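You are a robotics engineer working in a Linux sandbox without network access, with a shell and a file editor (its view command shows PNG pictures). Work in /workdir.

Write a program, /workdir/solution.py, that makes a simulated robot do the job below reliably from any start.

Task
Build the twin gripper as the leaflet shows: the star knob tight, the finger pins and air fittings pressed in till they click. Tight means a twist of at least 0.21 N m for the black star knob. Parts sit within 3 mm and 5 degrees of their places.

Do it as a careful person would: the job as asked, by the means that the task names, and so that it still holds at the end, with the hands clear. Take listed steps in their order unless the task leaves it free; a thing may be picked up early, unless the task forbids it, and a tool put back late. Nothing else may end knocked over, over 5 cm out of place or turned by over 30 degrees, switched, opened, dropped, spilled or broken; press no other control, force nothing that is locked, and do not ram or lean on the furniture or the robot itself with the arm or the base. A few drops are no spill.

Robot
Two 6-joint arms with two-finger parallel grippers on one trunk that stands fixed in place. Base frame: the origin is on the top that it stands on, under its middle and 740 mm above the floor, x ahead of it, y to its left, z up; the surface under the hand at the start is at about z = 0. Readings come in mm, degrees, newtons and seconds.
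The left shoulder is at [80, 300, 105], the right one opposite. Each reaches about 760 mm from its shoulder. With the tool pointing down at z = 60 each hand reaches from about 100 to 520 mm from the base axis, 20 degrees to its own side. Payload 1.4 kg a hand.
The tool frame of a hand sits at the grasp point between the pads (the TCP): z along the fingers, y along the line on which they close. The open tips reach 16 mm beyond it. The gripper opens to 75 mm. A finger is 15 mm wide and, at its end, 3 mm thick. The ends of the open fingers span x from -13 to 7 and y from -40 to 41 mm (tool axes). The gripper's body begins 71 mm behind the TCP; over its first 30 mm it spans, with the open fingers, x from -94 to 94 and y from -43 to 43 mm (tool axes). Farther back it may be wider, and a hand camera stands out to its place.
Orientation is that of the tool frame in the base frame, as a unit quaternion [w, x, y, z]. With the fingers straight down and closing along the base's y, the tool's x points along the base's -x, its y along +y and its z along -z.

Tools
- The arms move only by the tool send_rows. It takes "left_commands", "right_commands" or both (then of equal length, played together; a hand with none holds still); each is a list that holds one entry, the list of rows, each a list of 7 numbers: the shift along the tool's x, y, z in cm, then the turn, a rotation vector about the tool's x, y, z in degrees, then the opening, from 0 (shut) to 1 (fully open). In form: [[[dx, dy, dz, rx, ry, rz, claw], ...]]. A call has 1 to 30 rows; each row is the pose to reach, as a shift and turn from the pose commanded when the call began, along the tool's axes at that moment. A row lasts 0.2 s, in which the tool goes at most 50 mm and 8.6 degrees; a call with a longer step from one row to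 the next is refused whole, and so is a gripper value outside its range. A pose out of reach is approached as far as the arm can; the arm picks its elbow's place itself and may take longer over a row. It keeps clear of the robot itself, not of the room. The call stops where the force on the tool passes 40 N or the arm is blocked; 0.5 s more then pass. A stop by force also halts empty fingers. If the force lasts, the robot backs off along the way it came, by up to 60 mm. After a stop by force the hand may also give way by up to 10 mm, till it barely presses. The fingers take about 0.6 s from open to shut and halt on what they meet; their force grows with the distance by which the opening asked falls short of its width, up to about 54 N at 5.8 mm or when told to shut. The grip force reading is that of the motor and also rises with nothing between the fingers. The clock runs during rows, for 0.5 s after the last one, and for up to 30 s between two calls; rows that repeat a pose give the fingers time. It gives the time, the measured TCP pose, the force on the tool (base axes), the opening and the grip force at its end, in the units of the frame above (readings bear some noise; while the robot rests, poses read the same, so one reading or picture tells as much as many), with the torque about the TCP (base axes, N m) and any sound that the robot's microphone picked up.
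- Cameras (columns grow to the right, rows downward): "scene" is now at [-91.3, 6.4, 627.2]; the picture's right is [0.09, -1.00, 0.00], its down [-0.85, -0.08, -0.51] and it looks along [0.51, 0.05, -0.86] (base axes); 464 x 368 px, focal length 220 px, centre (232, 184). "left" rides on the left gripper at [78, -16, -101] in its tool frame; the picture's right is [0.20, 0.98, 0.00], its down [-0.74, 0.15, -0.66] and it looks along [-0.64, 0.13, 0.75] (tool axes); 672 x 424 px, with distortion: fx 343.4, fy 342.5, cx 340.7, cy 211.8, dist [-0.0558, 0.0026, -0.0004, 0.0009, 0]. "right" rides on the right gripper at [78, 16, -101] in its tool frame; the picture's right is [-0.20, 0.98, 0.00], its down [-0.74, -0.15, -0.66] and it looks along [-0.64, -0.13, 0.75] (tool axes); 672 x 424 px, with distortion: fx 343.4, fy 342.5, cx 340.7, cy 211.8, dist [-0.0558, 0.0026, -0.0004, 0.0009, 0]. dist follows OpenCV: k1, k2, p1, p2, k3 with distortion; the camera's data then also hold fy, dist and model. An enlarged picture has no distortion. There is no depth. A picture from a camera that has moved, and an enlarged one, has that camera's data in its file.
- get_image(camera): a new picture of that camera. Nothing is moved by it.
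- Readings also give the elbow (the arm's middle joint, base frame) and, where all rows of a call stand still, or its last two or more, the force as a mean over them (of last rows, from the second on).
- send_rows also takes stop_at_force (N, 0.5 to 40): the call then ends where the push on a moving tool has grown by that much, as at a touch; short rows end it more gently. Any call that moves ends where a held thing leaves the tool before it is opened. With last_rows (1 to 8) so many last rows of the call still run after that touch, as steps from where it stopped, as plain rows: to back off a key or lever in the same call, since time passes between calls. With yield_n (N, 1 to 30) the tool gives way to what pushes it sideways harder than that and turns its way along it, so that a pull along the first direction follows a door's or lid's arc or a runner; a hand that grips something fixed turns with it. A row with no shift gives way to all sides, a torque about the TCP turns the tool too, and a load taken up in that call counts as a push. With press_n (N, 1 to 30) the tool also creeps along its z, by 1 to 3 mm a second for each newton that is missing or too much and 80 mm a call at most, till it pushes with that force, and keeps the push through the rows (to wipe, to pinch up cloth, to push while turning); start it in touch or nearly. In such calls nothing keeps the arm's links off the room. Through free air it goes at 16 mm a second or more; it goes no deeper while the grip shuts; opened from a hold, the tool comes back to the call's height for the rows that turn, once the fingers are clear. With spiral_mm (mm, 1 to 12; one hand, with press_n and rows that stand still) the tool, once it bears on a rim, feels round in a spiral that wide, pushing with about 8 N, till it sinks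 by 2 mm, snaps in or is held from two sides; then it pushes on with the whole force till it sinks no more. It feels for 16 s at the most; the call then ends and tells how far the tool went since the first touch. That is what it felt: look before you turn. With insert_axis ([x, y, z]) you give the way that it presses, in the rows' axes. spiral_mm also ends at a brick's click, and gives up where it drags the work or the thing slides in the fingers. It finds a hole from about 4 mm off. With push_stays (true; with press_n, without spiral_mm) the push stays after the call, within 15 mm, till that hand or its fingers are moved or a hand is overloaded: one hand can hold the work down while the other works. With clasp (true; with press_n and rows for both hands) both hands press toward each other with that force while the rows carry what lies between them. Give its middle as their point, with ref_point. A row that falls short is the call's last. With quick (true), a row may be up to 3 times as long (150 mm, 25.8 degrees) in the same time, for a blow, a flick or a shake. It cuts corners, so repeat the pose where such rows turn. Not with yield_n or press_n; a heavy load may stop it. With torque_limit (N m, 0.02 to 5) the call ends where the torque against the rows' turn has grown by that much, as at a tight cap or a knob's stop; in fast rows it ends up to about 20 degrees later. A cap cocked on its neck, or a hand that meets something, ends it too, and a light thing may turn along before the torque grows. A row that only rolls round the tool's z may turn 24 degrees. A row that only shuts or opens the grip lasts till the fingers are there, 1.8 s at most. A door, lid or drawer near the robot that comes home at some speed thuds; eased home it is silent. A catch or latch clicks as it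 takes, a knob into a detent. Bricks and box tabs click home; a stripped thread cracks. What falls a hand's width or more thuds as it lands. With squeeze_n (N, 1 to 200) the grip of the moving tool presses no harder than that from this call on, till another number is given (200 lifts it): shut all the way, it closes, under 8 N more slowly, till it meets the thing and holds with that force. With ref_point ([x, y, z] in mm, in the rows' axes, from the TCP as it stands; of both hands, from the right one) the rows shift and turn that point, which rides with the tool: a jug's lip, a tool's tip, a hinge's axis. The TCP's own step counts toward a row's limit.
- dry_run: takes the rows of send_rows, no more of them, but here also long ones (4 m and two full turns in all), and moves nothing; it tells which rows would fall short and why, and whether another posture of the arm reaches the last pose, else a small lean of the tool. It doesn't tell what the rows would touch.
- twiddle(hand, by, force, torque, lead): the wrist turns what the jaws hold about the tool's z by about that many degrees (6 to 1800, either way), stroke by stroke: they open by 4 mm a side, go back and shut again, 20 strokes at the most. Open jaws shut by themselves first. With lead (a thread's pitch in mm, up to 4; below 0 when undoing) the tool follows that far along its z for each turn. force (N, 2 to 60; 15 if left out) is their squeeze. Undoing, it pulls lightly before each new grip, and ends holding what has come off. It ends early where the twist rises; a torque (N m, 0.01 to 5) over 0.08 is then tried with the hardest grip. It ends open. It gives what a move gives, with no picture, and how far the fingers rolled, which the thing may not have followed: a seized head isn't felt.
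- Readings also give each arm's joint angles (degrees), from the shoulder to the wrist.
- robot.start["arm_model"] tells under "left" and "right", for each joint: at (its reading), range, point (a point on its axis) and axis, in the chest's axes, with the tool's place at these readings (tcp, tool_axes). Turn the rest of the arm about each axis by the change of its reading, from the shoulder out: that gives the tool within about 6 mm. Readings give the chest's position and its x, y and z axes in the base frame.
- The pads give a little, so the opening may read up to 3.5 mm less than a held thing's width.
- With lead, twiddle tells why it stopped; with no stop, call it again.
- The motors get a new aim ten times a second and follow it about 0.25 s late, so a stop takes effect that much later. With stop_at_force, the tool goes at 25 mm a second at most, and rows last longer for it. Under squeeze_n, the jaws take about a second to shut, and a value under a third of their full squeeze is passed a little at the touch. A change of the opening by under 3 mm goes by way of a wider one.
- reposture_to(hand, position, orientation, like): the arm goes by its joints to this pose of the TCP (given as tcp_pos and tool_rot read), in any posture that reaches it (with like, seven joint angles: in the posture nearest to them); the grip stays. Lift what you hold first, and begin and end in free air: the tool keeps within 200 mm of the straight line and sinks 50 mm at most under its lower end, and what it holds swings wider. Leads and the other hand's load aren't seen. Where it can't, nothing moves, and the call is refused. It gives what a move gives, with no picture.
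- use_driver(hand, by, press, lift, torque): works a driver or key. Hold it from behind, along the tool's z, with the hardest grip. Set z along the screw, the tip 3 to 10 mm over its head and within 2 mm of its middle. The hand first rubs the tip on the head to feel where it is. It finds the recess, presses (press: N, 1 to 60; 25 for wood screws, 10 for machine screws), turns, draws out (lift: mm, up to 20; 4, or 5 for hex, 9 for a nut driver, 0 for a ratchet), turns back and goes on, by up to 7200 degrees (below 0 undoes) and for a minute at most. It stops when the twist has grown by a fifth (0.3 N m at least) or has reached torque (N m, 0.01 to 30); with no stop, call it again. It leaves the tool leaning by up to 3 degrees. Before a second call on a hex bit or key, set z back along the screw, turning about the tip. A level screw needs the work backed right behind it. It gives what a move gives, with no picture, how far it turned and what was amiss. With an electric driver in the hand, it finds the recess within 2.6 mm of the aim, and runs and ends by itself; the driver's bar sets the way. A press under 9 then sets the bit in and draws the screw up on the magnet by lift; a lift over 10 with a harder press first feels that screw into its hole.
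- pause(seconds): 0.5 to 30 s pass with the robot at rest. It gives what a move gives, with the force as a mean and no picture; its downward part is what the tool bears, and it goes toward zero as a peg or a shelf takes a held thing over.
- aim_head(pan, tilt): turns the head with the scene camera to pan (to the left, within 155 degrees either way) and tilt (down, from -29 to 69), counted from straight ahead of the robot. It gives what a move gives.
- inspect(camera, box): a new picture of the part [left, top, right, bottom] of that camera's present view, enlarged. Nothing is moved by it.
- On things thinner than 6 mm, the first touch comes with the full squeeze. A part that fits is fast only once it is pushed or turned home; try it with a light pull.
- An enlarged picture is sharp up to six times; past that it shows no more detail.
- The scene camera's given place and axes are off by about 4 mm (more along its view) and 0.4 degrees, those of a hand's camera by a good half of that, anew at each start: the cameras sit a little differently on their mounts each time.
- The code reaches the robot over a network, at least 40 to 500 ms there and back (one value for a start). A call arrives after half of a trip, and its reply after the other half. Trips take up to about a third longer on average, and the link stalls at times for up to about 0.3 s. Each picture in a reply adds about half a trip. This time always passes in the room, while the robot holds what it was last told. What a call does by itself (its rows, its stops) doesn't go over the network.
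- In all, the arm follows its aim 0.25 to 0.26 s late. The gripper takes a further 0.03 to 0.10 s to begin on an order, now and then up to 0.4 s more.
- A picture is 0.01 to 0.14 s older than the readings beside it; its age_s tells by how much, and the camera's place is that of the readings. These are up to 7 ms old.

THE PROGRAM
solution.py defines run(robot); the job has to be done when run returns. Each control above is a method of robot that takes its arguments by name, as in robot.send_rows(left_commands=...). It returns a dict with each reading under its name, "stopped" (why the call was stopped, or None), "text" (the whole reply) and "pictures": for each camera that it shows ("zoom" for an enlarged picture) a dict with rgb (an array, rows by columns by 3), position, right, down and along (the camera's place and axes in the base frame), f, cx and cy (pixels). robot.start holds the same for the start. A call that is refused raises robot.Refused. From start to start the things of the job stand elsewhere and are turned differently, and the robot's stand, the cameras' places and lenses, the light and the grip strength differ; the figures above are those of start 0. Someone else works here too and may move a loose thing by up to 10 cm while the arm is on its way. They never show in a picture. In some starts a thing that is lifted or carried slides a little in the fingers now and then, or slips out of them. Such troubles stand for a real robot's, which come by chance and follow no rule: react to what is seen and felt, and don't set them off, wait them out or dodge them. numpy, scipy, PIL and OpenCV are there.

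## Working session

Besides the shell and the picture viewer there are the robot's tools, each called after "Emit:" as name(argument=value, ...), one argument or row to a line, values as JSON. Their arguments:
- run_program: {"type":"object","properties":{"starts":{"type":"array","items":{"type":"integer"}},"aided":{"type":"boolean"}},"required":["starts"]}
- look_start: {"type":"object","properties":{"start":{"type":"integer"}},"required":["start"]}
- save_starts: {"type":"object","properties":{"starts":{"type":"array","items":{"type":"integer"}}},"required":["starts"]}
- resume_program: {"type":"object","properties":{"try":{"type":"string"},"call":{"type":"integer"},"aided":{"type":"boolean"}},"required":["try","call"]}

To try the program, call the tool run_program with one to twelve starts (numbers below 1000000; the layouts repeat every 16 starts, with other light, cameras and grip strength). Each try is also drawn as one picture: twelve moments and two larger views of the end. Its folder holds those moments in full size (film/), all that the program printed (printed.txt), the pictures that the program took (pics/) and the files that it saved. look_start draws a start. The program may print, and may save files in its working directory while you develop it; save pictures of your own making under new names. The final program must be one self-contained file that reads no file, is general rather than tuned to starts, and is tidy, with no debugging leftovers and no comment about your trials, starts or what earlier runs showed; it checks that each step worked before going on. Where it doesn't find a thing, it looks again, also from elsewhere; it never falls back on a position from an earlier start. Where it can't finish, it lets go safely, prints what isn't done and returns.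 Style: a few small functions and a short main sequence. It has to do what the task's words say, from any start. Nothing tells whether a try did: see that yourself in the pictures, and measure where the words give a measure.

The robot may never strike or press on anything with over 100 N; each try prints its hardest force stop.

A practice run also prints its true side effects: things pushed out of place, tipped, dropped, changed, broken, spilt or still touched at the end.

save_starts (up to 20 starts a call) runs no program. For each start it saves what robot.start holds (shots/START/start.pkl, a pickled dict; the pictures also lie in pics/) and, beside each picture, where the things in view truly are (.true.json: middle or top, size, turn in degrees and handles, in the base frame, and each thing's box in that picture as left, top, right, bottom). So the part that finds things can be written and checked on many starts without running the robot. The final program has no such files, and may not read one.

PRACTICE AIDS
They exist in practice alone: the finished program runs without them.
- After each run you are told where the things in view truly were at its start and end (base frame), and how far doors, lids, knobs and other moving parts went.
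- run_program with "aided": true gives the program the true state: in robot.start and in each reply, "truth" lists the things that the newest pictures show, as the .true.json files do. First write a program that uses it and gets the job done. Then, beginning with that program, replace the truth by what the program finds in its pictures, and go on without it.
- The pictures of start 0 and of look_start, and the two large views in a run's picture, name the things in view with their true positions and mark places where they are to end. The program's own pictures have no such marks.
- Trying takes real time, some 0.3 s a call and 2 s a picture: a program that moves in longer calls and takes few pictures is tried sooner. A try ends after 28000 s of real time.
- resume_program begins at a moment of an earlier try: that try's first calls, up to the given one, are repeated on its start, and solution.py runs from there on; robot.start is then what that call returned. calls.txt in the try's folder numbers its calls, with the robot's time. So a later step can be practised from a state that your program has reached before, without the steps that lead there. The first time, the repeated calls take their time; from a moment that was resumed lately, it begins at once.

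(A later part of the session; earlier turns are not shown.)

```bash
cd /workdir && ls && wc -l src/*.py
```

```text
bak
build.sh
dev
pics
runs
shots
solution.py
src
start0
states
  232 src/a_geo.py
  238 src/b_vis.py
  210 src/c_arm.py
  242 src/d_plan.py
  161 src/e_job.py
  303 src/f_build.py
 1386 total
```

```bash
cd /workdir && cat src/a_geo.py src/b_vis.py
```

```text
"""Builds the twin gripper on its fixture.

Things are found by fitting their shapes to the pictures. Lengths are in mm, angles in degrees
(joints in radians), and a pose is a 4 x 4 matrix in the base frame.
"""
from contextlib import suppress
from copy import copy
from dataclasses import dataclass
from functools import cached_property, lru_cache
from itertools import cycle

import cv2
import numpy as np
from numpy.linalg import inv, norm
from scipy.optimize import least_squares
from scipy.spatial import ConvexHull, cKDTree
from scipy.spatial.transform import Rotation


class Trouble(Exception):
    """A step did not work out."""


# ---------------------------------------------------------------- poses

def pose(rotvec=(0, 0, 0), place=(0, 0, 0)):
    T = np.eye(4)
    T[:3, :3] = Rotation.from_rotvec(np.array(rotvec, float), degrees=True).as_matrix()
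    T[:3, 3] = place
    return T


def shift(x=0, y=0, z=0):
    return pose(place=(x, y, z))


def turn(x=0, y=0, z=0):
    return pose((x, y, z))


def rotvec(T):
    return Rotation.from_matrix(T[..., :3, :3]).as_rotvec(degrees=True)


def move(T, points):
    return points @ T[:3, :3].T + T[:3, 3]


def twist(T):
    return np.concatenate([rotvec(T), T[..., :3, 3]], -1)


def unit(v):
    return v / (norm(v, axis=-1, keepdims=True) + 1e-12)


def between(A, B, share):
    D = inv(A) @ B
    return A @ pose(share * rotvec(D), share * D[:3, 3])


def tilt(T):
    return np.degrees(np.arccos(np.clip(T[2, 2], -1, 1)))


# ---------------------------------------------------------------- shapes

class Solid:
    """A convex piece: its corners, face planes, and edges with the normals of their two faces.

    A piece with rounded edges is given by its core, which the true surface wraps at the distance bevel.
    """

    def __init__(self, points, colour=None, bevel=0):
        self.points, self.colour, self.bevel = np.array(points, float), colour, bevel
        hull = ConvexHull(self.points)
        faces, self.triangles = hull.equations, self.points[hull.simplices]
        self.planes = faces[np.unique(faces.round(4), axis=0, return_index=True)[1]]
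        self.edges = np.array([
            [*np.delete(self.triangles[i], k, 0), faces[i, :3], faces[j, :3]]
            for i, near in enumerate(hull.neighbors) for k, j in enumerate(near)
            if i < j and faces[i, :3] @ faces[j, :3] < 0.9999])


def circle(r, z, at=(0, 0), n=32):
    a = np.arange(n) * 2 * np.pi / n
    r *= 1 + 3.3 / n ** 2
    return np.c_[at[0] + r * np.cos(a), at[1] + r * np.sin(a), np.full(n, z)]


def rod(r, z, colour=None, at=(0, 0), n=32, chamfer=0, bevel=0):
    r, low, high = r - bevel, z[0] + bevel, z[1] - bevel
    rings = [(r, low), (r, high - chamfer), (r - chamfer, high)]
    return Solid(np.vstack([circle(*ring, at, n) for ring in rings[:2 + (chamfer > 0)]]), colour, bevel)


def box(x, y, z, colour=None, cut=0, bevel=0):
    x, y, z = (np.sort((-s, s) if np.isscalar(s) else s) + (bevel, -bevel) for s in (x, y, z))
    return Solid([(a - np.sign(a) * u, b - np.sign(b) * v, c) for a in x for b in y for c in z
                  for u, v in {(0, cut), (cut, 0)}], colour, bevel)


def mark(points, normal=(0, 0, 1)):
    """A closed line drawn on a face, such as the rim of a hole."""
    return np.array([[points[i - 1], points[i], normal, normal] for i in range(len(points))], float)


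class Shape:
    """Convex solids, listed from the bottom up, and marks on them."""

    def __init__(self, solids, marks=()):
        self.solids, self.marks = list(solids), list(marks)
        self.edges = np.vstack([s.edges for s in self.solids] + self.marks)
        self.bevels = np.zeros(len(self.edges))
        self.bevels[:sum(len(s.edges) for s in self.solids)] = [s.bevel for s in self.solids for _ in s.edges]
        bend = (self.edges[:, 2] * self.edges[:, 3]).sum(1)
        self.sharp = (bend < 0.85) | (bend > 0.99999)
        self.corners = np.vstack([s.points for s in self.solids])
        self.middle = (self.corners.min(0) + self.corners.max(0)) / 2
        self.colours = sorted({s.colour for s in self.solids} - {None})

    @cached_property
    def skin(self):
        """Points all over the surface, some 3 mm apart, or 9 mm on large solids."""
        clouds = []
        for solid in self.solids:
            step, points = 9 if np.ptp(solid.points, axis=0).max() > 170 else 3, []
            for a, b, c in solid.triangles:
                u, v = np.meshgrid(*(np.linspace(0, 1, int(1.2 * norm(p - a) / step) + 2) for p in (b, c)))
                inside = u + v <= 1.001
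                points.append(a + np.outer(u[inside], b - a) + np.outer(v[inside], c - a))
            points = np.vstack(points)
            clouds.append(points[np.unique(np.round(points / step), axis=0, return_index=True)[1]])
        return np.vstack(clouds)

    def hides(self, eye, points):
        """Tells for each point whether the shape is in the way of the eye."""
        hidden = np.zeros(len(points), bool)
        for solid in self.solids:
            normal, offset = solid.planes[:, :3].T, solid.planes[:, 3]
            if (eye @ normal + offset).max() > 0:
                slope = (eye - points) @ normal
                t = -(points @ normal + offset + 0.05) / np.where(abs(slope) < 1e-9, 1e-9, slope)
                hidden |= np.where(slope < 0, t, 0).max(1).clip(0) < np.where(slope >= 0, t, 1).min(1)
        return hidden

    def outline(self, eye, step):
        """Evenly spread points on the edges that the eye sees, and the edges' directions there."""
        p, q, a, b = self.edges.transpose(1, 0, 2)
        front_a, front_b = ((a * (eye - p)).sum(1) > 0), ((b * (eye - p)).sum(1) > 0)
        seen, across = (front_a != front_b) | (front_a & self.sharp), np.cross(q - p, p - eye)
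        out = unit(np.where((front_a != front_b)[:, None], across * (across * (a + b)).sum(1)[:, None], a + b))
        p, along = (p + self.bevels[:, None] * out)[seen], (q - p)[seen]
        ends = np.cumsum(norm(np.cross(along, unit(p - eye)), axis=1))
        at = np.arange(step / 2, ends[-1], step)
        i = np.searchsorted(ends, at)
        points = p[i] + ((ends[i] - at) / np.diff(ends, prepend=0)[i])[:, None] * along[i]
        free = ~self.hides(eye, points)
        return points[free], unit(along[i])[free]


def join(things):
    """One shape made of several (shape, pose) pairs."""
    solids = [Solid(move(T, s.points), s.colour, s.bevel) for shape, T in things for s in shape.solids]
    return Shape(solids, [m @ T[:3, :3].T + np.outer((1, 1, 0, 0), T[:3, 3]) for shape, T in things for m in shape.marks])


BOTH = (-1, 1)
FIXTURE = Shape(
    [box(50, 50, (0, 7.9), bevel=1.4), rod(55, (18, 32.2), n=64, bevel=1.1), box(21, 72.9, (31, 42), bevel=1.6),
     rod(6, (40, 50.1), bevel=0.4), rod(2.9, (48, 74.2), n=16, chamfer=1)]
    + [rod(2.97, (40, 50.9), at=(11 * a, 55 * b), n=16, chamfer=0.7) for a in BOTH for b in BOTH],
    [mark(circle(4.25, 32.2, (-37.1, 25 * s))) for s in BOTH]
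    + [mark([(-44.5, -7.05, 32.2), (-44.5, 7.05, 32.2), (-37.1, 7.05, 32.2), (-37.1, -7.05, 32.2)])])
UNIT = Shape(
    [box((10, 26), 15, (0, 12.1), 'blue', bevel=0.85), box(15, 20, (0, 40), 'blue', cut=1.5, bevel=0.9)]
    + [box(8.8, (2.65 * s, 19.3 * s), (38, 49.85), bevel=0.25) for s in BOTH],
    [mark(circle(3.93, 49.85, (0, 11 * s))) for s in BOTH]
    + [mark([(-15, y * s, z) for y, z in ((6.8, 3.3), (9.3, 3.3), (9.3, 36.7), (6.8, 36.7))], (-1, 0, 0))
       for s in BOTH])
BAR = Shape([box(39, 12, (0, 11), 'red', cut=1.4, bevel=1)], [mark(circle(3.73, 11))])
KNOB = Shape(
    [rod(7.7, (0, 8.8), 'black'), rod(13.8, (8.8, 18.85), 'black')]
    + [rod(4.7, (8.8, 18.75), 'black', at, 16) for at in circle(10.4, 0, n=7)] + [rod(6.18, (19.9, 20), 'gold')],
    [mark(circle(3.27, 20))])
PIN = Shape([rod(3.5, (0, 10), bevel=0.5), rod(6.55, (8.8, 12.1), bevel=0.3),
             rod(6.5, (11, 37.05), 'orange', chamfer=1.2, bevel=0.55)])
FITTING = Shape([rod(4.1, (0, 10), 'brass', bevel=0.5), rod(7, (9.1, 25.6), 'brass'), rod(6.47, (27.1, 29.9), 'blue')],
                [mark(circle(2.94, 29.9))])
HOLDERS = [Shape([box(17.5, half, (0, 16), cut=3)], [mark(circle(4, 16, (0, y))) for y in holes])
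           for half, holes in ((80, (-60, -20, 20, 60)), (45, (-22.5, 22.5)))]
LEAFLET = Shape([Solid([(x + d, 210 * s, z) for x, z in ((0, 0), (152, 263)) for d in (0, 2) for s in BOTH])])
POLE = Shape([rod(52, (0, 15), at=(6, 0)), Solid(np.vstack([circle(30, 0, (6, 0)), circle(27, 350, (-65, 0))]))])
PALM = [box((-94, 20), 50, (-100, -69)), box((-94, 96), 43, (-240, -71))]


@lru_cache(None)
def fingers(width, whole=True):
    """The fingers in the tool frame at an opening: only their ends, or whole and with the gripper's body."""
    sections = [(14.5, -5.96, 5.73, 0, 2.93), (-13.09, -29.29, 6.37, 0.67, 7.4),    # z, far x, near x, inner y, outer y
                (-41.5, -53.08, 7.13, 2.15, 18.46), (-71, -82, 14, 2.15, 22)][:3 + whole]
    solids = []
    for s in BOTH:
        rings = [[(x, s * (width / 2 + y), z) for x, y in ((far, inner), (near, inner), (near, outer),
                                                           (max(far, -9.25), outer))]
                 for z, far, near, inner, outer in sections]
        solids += [Solid(a + b) for a, b in zip(rings, rings[1:])]
    return Shape(solids + PALM * whole)


@dataclass(eq=False)
class Kind:
    name: str
    shape: Shape
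    period: float       # the turn about its axis after which it looks the same; 0 if it is round
    grips: tuple        # (turn about its axis, height of the pads' ends, width between the pads)
    seats: tuple        # its places on the fixture
    depth: float        # its height over the seat where it may first touch
    entered: float      # the height under which it has found its way in
    lying: tuple = ()   # its poses on the table when it has fallen over


ROUND = range(0, 360, 15)
UNITS = Kind('gripper unit', UNIT, 360, ((90, 23, 30), (270, 23, 30), (0, 34, 40), (180, 34, 40)),
             tuple(shift(0, 55 * s, 42) @ turn(z=-90 * s) for s in BOTH), 9, 5)
BARS = Kind('clamp bar', BAR, 180, ((0, 6.5, 23.9), (180, 6.5, 23.9)), (shift(z=54) @ turn(z=90),), 28, 16)
KNOBS = Kind('star knob', KNOB, 360 / 7, tuple((a, 10, 30.5) for a in ROUND), (shift(z=65),), 9.5, 8.5)
PINS = Kind('finger pin', PIN, 0, tuple((a, 20, 12.9) for a in ROUND),
            tuple(shift(11 * a, 55 * b, 83) for a in BOTH for b in BOTH), 10, 8.8, (shift(z=6.45) @ turn(y=90),))
FITTINGS = Kind('air fitting', FITTING, 0, tuple((a, 17, 14) for a in ROUND),
                tuple(shift(-37.1, 25 * s, 23) for s in BOTH), 10, 8.8, (shift(z=7) @ turn(y=90),))
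KINDS = UNITS, BARS, KNOBS, PINS, FITTINGS


# ---------------------------------------------------------------- pictures

COLOURS = dict(red=(-15, 8, 0.3, 2), orange=(8, 27, 0.3, 2), blue=(205, 250, 0.28, 2),    # hue and strength ranges
               brass=(27, 52, 0.22, 0.74), gold=(22, 78, 0.17, 0.74))


class View:
    """An undistorted picture with its camera's pose; blockers are (shape, pose) pairs that may hide things."""

    def __init__(self, picture, camera=None, blockers=()):
        self.rgb, self.f = picture['rgb'], picture['f']
        self.centre = np.array([picture['cx'], picture['cy']]) - 0.5
        self.size = np.array(self.rgb.shape[1::-1])
        self.camera = camera_pose(picture) if camera is None else camera
        self.eye, self.blockers = self.camera[:3, 3], list(blockers)
        self.smooth = cv2.GaussianBlur(self.rgb.astype(np.float32), (0, 0), 0.7)

    def pixel(self, points):
        p = (points - self.eye) @ self.camera[:3, :3]
        return p[..., :2] / p[..., 2:].clip(1) * self.f + self.centre

    def ray(self, pixel):
        return self.camera[:3, :3] @ np.r_[(pixel - self.centre) / self.f, 1]

    def ground(self, pixel, height):
        ray = self.ray(pixel)
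        return self.eye + ray * (height - self.eye[2]) / min(ray[2], -0.01)

    def sees(self, points, blockers=()):
        u = self.pixel(points)
        free = (u > 5).all(1) & (u < self.size - 7).all(1)
        for shape, T in [*self.blockers, *blockers]:
            free[free] = ~shape.hides(move(inv(T), self.eye), move(inv(T), points[free]))
        return free

    def outline(self, shape, T, blockers=(), spacing=4):
        """Points on the shape's visible edges, their pixels, and the edges' normals in the picture."""
        eye = move(inv(T), self.eye)
        points, along = shape.outline(eye, spacing * norm(eye) / self.f)
        points, ahead = move(T, points), move(T, points + 0.1 * along)
        free = self.sees(points, blockers)
        u = self.pixel(points[free])
        return points[free], u, unit(self.pixel(ahead[free]) - u) @ [[0, 1], [-1, 0]]

    @cached_property
    def edge_maps(self):
        """How much each place looks like an edge, for twelve directions, at half size."""
        grey = cv2.GaussianBlur(np.sqrt(self.smooth + 10), (0, 0), 1.2)
        gx, gy = (cv2.Sobel(grey, cv2.CV_32F, *d, scale=1 / 8) for d in ((1, 0), (0, 1)))
        xx, xy, yy = ((a * b).mean(2) for a, b in ((gx, gx), (gx, gy), (gy, gy)))
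        maps = []
        for a in np.arange(12) * np.pi / 6:
            m = cv2.blur((xx - yy) * np.cos(a) + 2 * xy * np.sin(a) - (xx + yy) / 2, (3, 3))
            m = np.sqrt(m.clip(0)).astype(np.float32)
            m = cv2.resize(m / (m + 0.05), None, fx=0.5, fy=0.5, interpolation=cv2.INTER_AREA)
            m = cv2.GaussianBlur(m, (0, 0), 0.8)
            maps.append(m - cv2.blur(m, (15, 15)))
        return np.array(maps)

    @cached_property
    def colours(self):
        """How much each pixel has of each of the parts' colours, with the table taken for grey."""
        balanced = self.smooth / np.median(self.smooth[self.smooth.max(2) > 0.7 * self.smooth.mean()], 0)
        hue, strength, light = cv2.split(cv2.cvtColor(balanced.astype(np.float32), cv2.COLOR_RGB2HSV))
        masks = {name: np.clip(0.5 + np.minimum(strength - pale, vivid - strength) / 0.1, 0, 1)
                 * ((hue - low) % 360 < high - low) for name, (low, high, pale, vivid) in COLOURS.items()}
        masks['black'] = np.clip((0.8 - light) / 0.3, 0, 1) * np.clip((0.6 - strength) / 0.2, 0, 1)
        return masks


def camera_pose(picture):
    axes = np.array([picture['right'], picture['down'], picture['along']]).T
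    return pose(Rotation.from_matrix(axes).as_rotvec(degrees=True), picture['position'])


def slide(view, shape, T, reach, blockers=()):
    """Slides the shape's outline over the picture; gives the best score and the pixel shift for it."""
    _, u, normal = view.outline(shape, T, blockers, 5)
    r = int(reach / 2)
    bins = np.round(np.arctan2(normal[:, 1], normal[:, 0]) * 12 / np.pi).astype(int) % 12
    height, width = view.edge_maps.shape[1:]
    score = np.zeros((2 * r + 1, 2 * r + 1), np.float32)
    for (x, y), k in zip(np.round((u - 0.5) / 2).astype(int), bins):
        x0, x1, y0, y1 = max(x - r, 0), min(x + r + 1, width), max(y - r, 0), min(y + r + 1, height)
        score[y0 - y + r:y1 - y + r, x0 - x + r:x1 - x + r] += view.edge_maps[k, y0:y1, x0:x1]
    y, x = np.unravel_index(score.argmax(), score.shape)
    return score.max() / (len(u) + 30), 2.0 * np.array([x - r, y - r])


def nearest_edges(view, u, normal, spread):
    """Offsets along the normals to the picture's nearest strong edges, and a weight for each."""
    steps = np.arange(-int(2.5 * spread + 2), int(2.5 * spread + 2) + 1)
    rays = u[:, None] + steps[None, :, None] * normal[:, None]
    side = (normal @ [[0, 1], [-1, 0]])[:, None]
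    profile = sum(cv2.remap(view.smooth, (rays + a * side).astype(np.float32), None, cv2.INTER_LINEAR,
                            borderMode=cv2.BORDER_REPLICATE) for a in range(-2, 3)) / 5
    slope = np.sqrt(((profile[:, 2:] - profile[:, :-2]) ** 2).mean(2)) / 2
    a, b, c, steps = slope[:, :-2], slope[:, 1:-1], slope[:, 2:], steps[2:-2]
    score = np.where((b >= a) & (b > c), b / (b + 3) * np.exp(-0.5 * (steps / spread) ** 2), 0)
    best = np.arange(len(u)), score.argmax(1)
    a, b, c = a[best], b[best], c[best]
    offset = steps[best[1]] + np.clip(0.5 * (a - c) / (a - 2 * b + c - 1e-6), -0.5, 0.5)
    return offset, np.where(score[best] > 0, (b / (b + 3)) ** 2, 0)


def fit(views, shape, T, doubt, frame=None, start=None, blockers=(), rough=1.5):
    """Fits the shape's edges to the pictures; gives its pose and the share of its edges that were found.

    doubt tells how far the pose T may be off: three turns and three shifts, in the given frame.
    The search begins at start, which may be off by rough mm.
    """
    frame = shift(*move(T, shape.middle)) if frame is None else frame
    held, prior = inv(frame) @ T, np.diag(0.5 / np.square(doubt))
    T = T if start is None else start
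    x = twist(inv(frame) @ T @ inv(held))
    for share in (1, 0.7, 0.5, 0.3, 0.2, 0.1, 0, 0):
        matches = []
        for view in views:
            points, u, normal = view.outline(shape, T, blockers)
            spread = 1 + share * np.clip(rough * view.f / norm(frame[:3, 3] - view.eye), 2.5, 12)
            if len(u) > 12:
                offset, weight = nearest_edges(view, u, normal, spread)
                matches.append((view, move(inv(T), points), u + normal * offset[:, None], normal, weight, spread))
        if not matches:
            return T, 0
        for _ in range(3):
            H, b, found = prior, -prior @ x, []
            for view, points, goal, normal, weight, spread in matches:
                p = move(inv(view.camera) @ T, points)
                miss = ((goal - view.pixel(move(T, points))) * normal).sum(1)
                g = np.c_[normal, -(normal * p[:, :2]).sum(1) / p[:, 2]] * view.f / p[:, 2:]
                g = g @ view.camera[:3, :3].T @ (frame @ pose(x[:3]))[:3, :3]
                J = np.c_[np.radians(np.cross(move(held, points), g)), g]
                w = weight / (1 + (miss / (0.7 * spread)) ** 2) ** 2
                H, b = H + J.T @ (J * w[:, None]), b + J.T @ (w * miss)
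                found += list((abs(miss) < 1.2) & (weight > 0.1))
            x += np.linalg.solve(H, b)
            T = frame @ pose(x[:3], x[3:]) @ held
    return T, np.mean(found)


def track(views, shape, T, doubt, reach, frame=None, turns=((0, 0, 0),), blockers=(), rough=1.5):
    """Like fit, for a shape that may be off by reach mm and by one of the turns."""
    view, frame = views[0], shift(*move(T, shape.middle)) if frame is None else frame
    guesses = []
    for angles in turns:
        U = frame @ pose(angles) @ inv(frame) @ T
        middle = move(U, shape.middle)
        score, step = slide(view, shape, U, reach * view.f / norm(middle - view.eye), blockers)
        ray = unit(view.ray(view.pixel(middle) + step))
        guesses.append((score, shift(*view.eye + ray * norm(middle - view.eye) - middle) @ U))
    starts = [T] + [U for _, U in sorted(guesses, key=lambda g: -g[0])[:2]]
    return max((fit(views, shape, T, doubt, frame, U, blockers, rough) for U in starts), key=lambda f: f[1])


def scan(view, shape, guesses, reach):
    """The best (score, pose) by its edges for a shape that stands within reach pixels of a guess."""
    results = []
    for T in guesses:
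        score, step = slide(view, shape, T, reach)
        middle = move(T, shape.middle)
        results.append((score, shift(*view.ground(view.pixel(middle) + step, middle[2]) - middle) @ T))
    fits = [fit([view], shape, T, (0.5, 0.5, 10, 10, 10, 6))[0] for _, T in sorted(results, key=lambda r: -r[0])[:4]]
    return max(((slide(view, shape, T, 0)[0], T) for T in fits), key=lambda f: f[0])


def likeness(view, shape, T, reach=0):
    """Matches the shape's colours with the picture; gives the best score and the pose shifted to it."""
    middle = move(T, shape.middle)
    scale = 1.2 * norm(middle - view.eye) / view.f
    u = view.pixel(move(T, shape.corners))
    corner, size = u.min(0) - 5 / scale, (np.ptp(u, axis=0) * scale + 11).clip(1, 250).astype(int)

    def paint(canvas, solid, at, value):
        hull = cv2.convexHull(((view.pixel(move(at, solid.points)) - corner) * scale).astype(np.float32))
        cv2.fillConvexPoly(canvas, (hull * 16).clip(-3e5, 3e5).astype(np.int32), value, shift=4)

    known = cv2.warpAffine(np.ones(view.rgb.shape[:2], np.uint8), np.c_[np.eye(2) * scale, -corner * scale], size)
    for other, at in view.blockers:
        for solid in other.solids:
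            p = move(inv(view.camera) @ at, solid.points)
            if p[:, 2].min() > 5 and norm(p.mean(0)) < norm(middle - view.eye):
                paint(known, solid, at, 0)
    labels = np.zeros_like(known)
    for i, solid in enumerate(shape.solids):
        paint(labels, solid, T, i + 1)
    known[np.isin(labels, [i + 1 for i, s in enumerate(shape.solids) if not s.colour])] = 0
    around, scores = cv2.dilate(labels, np.ones((9, 9))) > 0, []
    crop = np.c_[np.eye(2) * scale, reach - corner * scale]
    for colour in shape.colours:
        whole = np.isin(labels, [i + 1 for i, s in enumerate(shape.solids) if s.colour == colour])
        inside, outside = known * (cv2.erode(whole.astype(np.uint8), np.ones((2, 2))) > 0), known * (around & ~whole)
        template = inside / max(inside.sum(), 0.3 * whole.sum(), 1) - outside / max(outside.sum(), 1)
        seen = cv2.warpAffine(view.colours[colour], crop, tuple(int(s) + 2 * reach for s in size))
        scores.append(cv2.matchTemplate(seen, template.astype(np.float32), cv2.TM_CCORR))
    score = (np.mean(scores, 0) + np.min(scores, 0)) / 2
    y, x = np.unravel_index(score.argmax(), score.shape)
    step = (np.array([x, y]) - reach) / scale
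    return score.max(), shift(*view.ground(view.pixel(middle) + step, middle[2]) - middle) @ T


def resting_poses(kind):
    """The ways in which such a part may rest on the table, with its middle over the origin."""
    angles = np.linspace(0, kind.period, int(kind.period / 12) or 1, endpoint=False)
    poses = [turn(z=a) for a in angles] + [turn(z=a) @ T for T in kind.lying for a in range(0, 360, 20)]
    return [shift(*-move(T, kind.shape.middle)[:2]) @ T for T in poses]


def recognise(view, kind, pixel):
    """The best (score, pose) for a part of this kind that shows at the pixel."""
    shape, guesses = kind.shape, []
    for T in resting_poses(kind):
        spot = view.ground(pixel, move(T, shape.middle)[2])
        guesses.append(likeness(view, shape, shift(*spot[:2]) @ T, 26))
    results, tried = [(0, guesses[0][1])], []
    for score, T in sorted(guesses, key=lambda g: -g[0]):
        if score > 0.35 and len(tried) < 4 and all(norm(rotvec(inv(U) @ T)) > 0.06 * (kind.period or 999) for U in tried):
            tried.append(T)
            T, found = track([view], shape, T, (0.7, 0.7, 10, 5, 5, 2), 7)
            results.append((0.6 * likeness(view, shape, T, 1)[0] + 0.4 * found - 0.06 * (tilt(T) > 45), T))
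    return max(results, key=lambda r: r[0])


def detect(view, kind, wanted):
    """All (score, pose) of loose parts of this kind in the picture whose places are wanted."""
    shape, results = kind.shape, []
    for colour in shape.colours:
        mask = cv2.morphologyEx((view.colours[colour] > 0.6).astype(np.uint8), cv2.MORPH_OPEN, np.ones((2, 2)))
        _, _, stats, centres = cv2.connectedComponentsWithStats(mask)
        for area, pixel in zip(stats[1:, cv2.CC_STAT_AREA], centres[1:]):
            spot = view.ground(pixel, shape.middle[2])
            size = area * (norm(spot - view.eye) / view.f) ** 2 / np.ptp(shape.corners, axis=0).prod() ** (2 / 3)
            fresh = all(score < 0.7 or norm(spot - move(T, shape.middle)) > 15 for score, T in results)
            if 0.05 < size < 4 and fresh and wanted(spot):
                results.append(recognise(view, kind, pixel))
    return [r for r in results if r[0] > 0.4]
```

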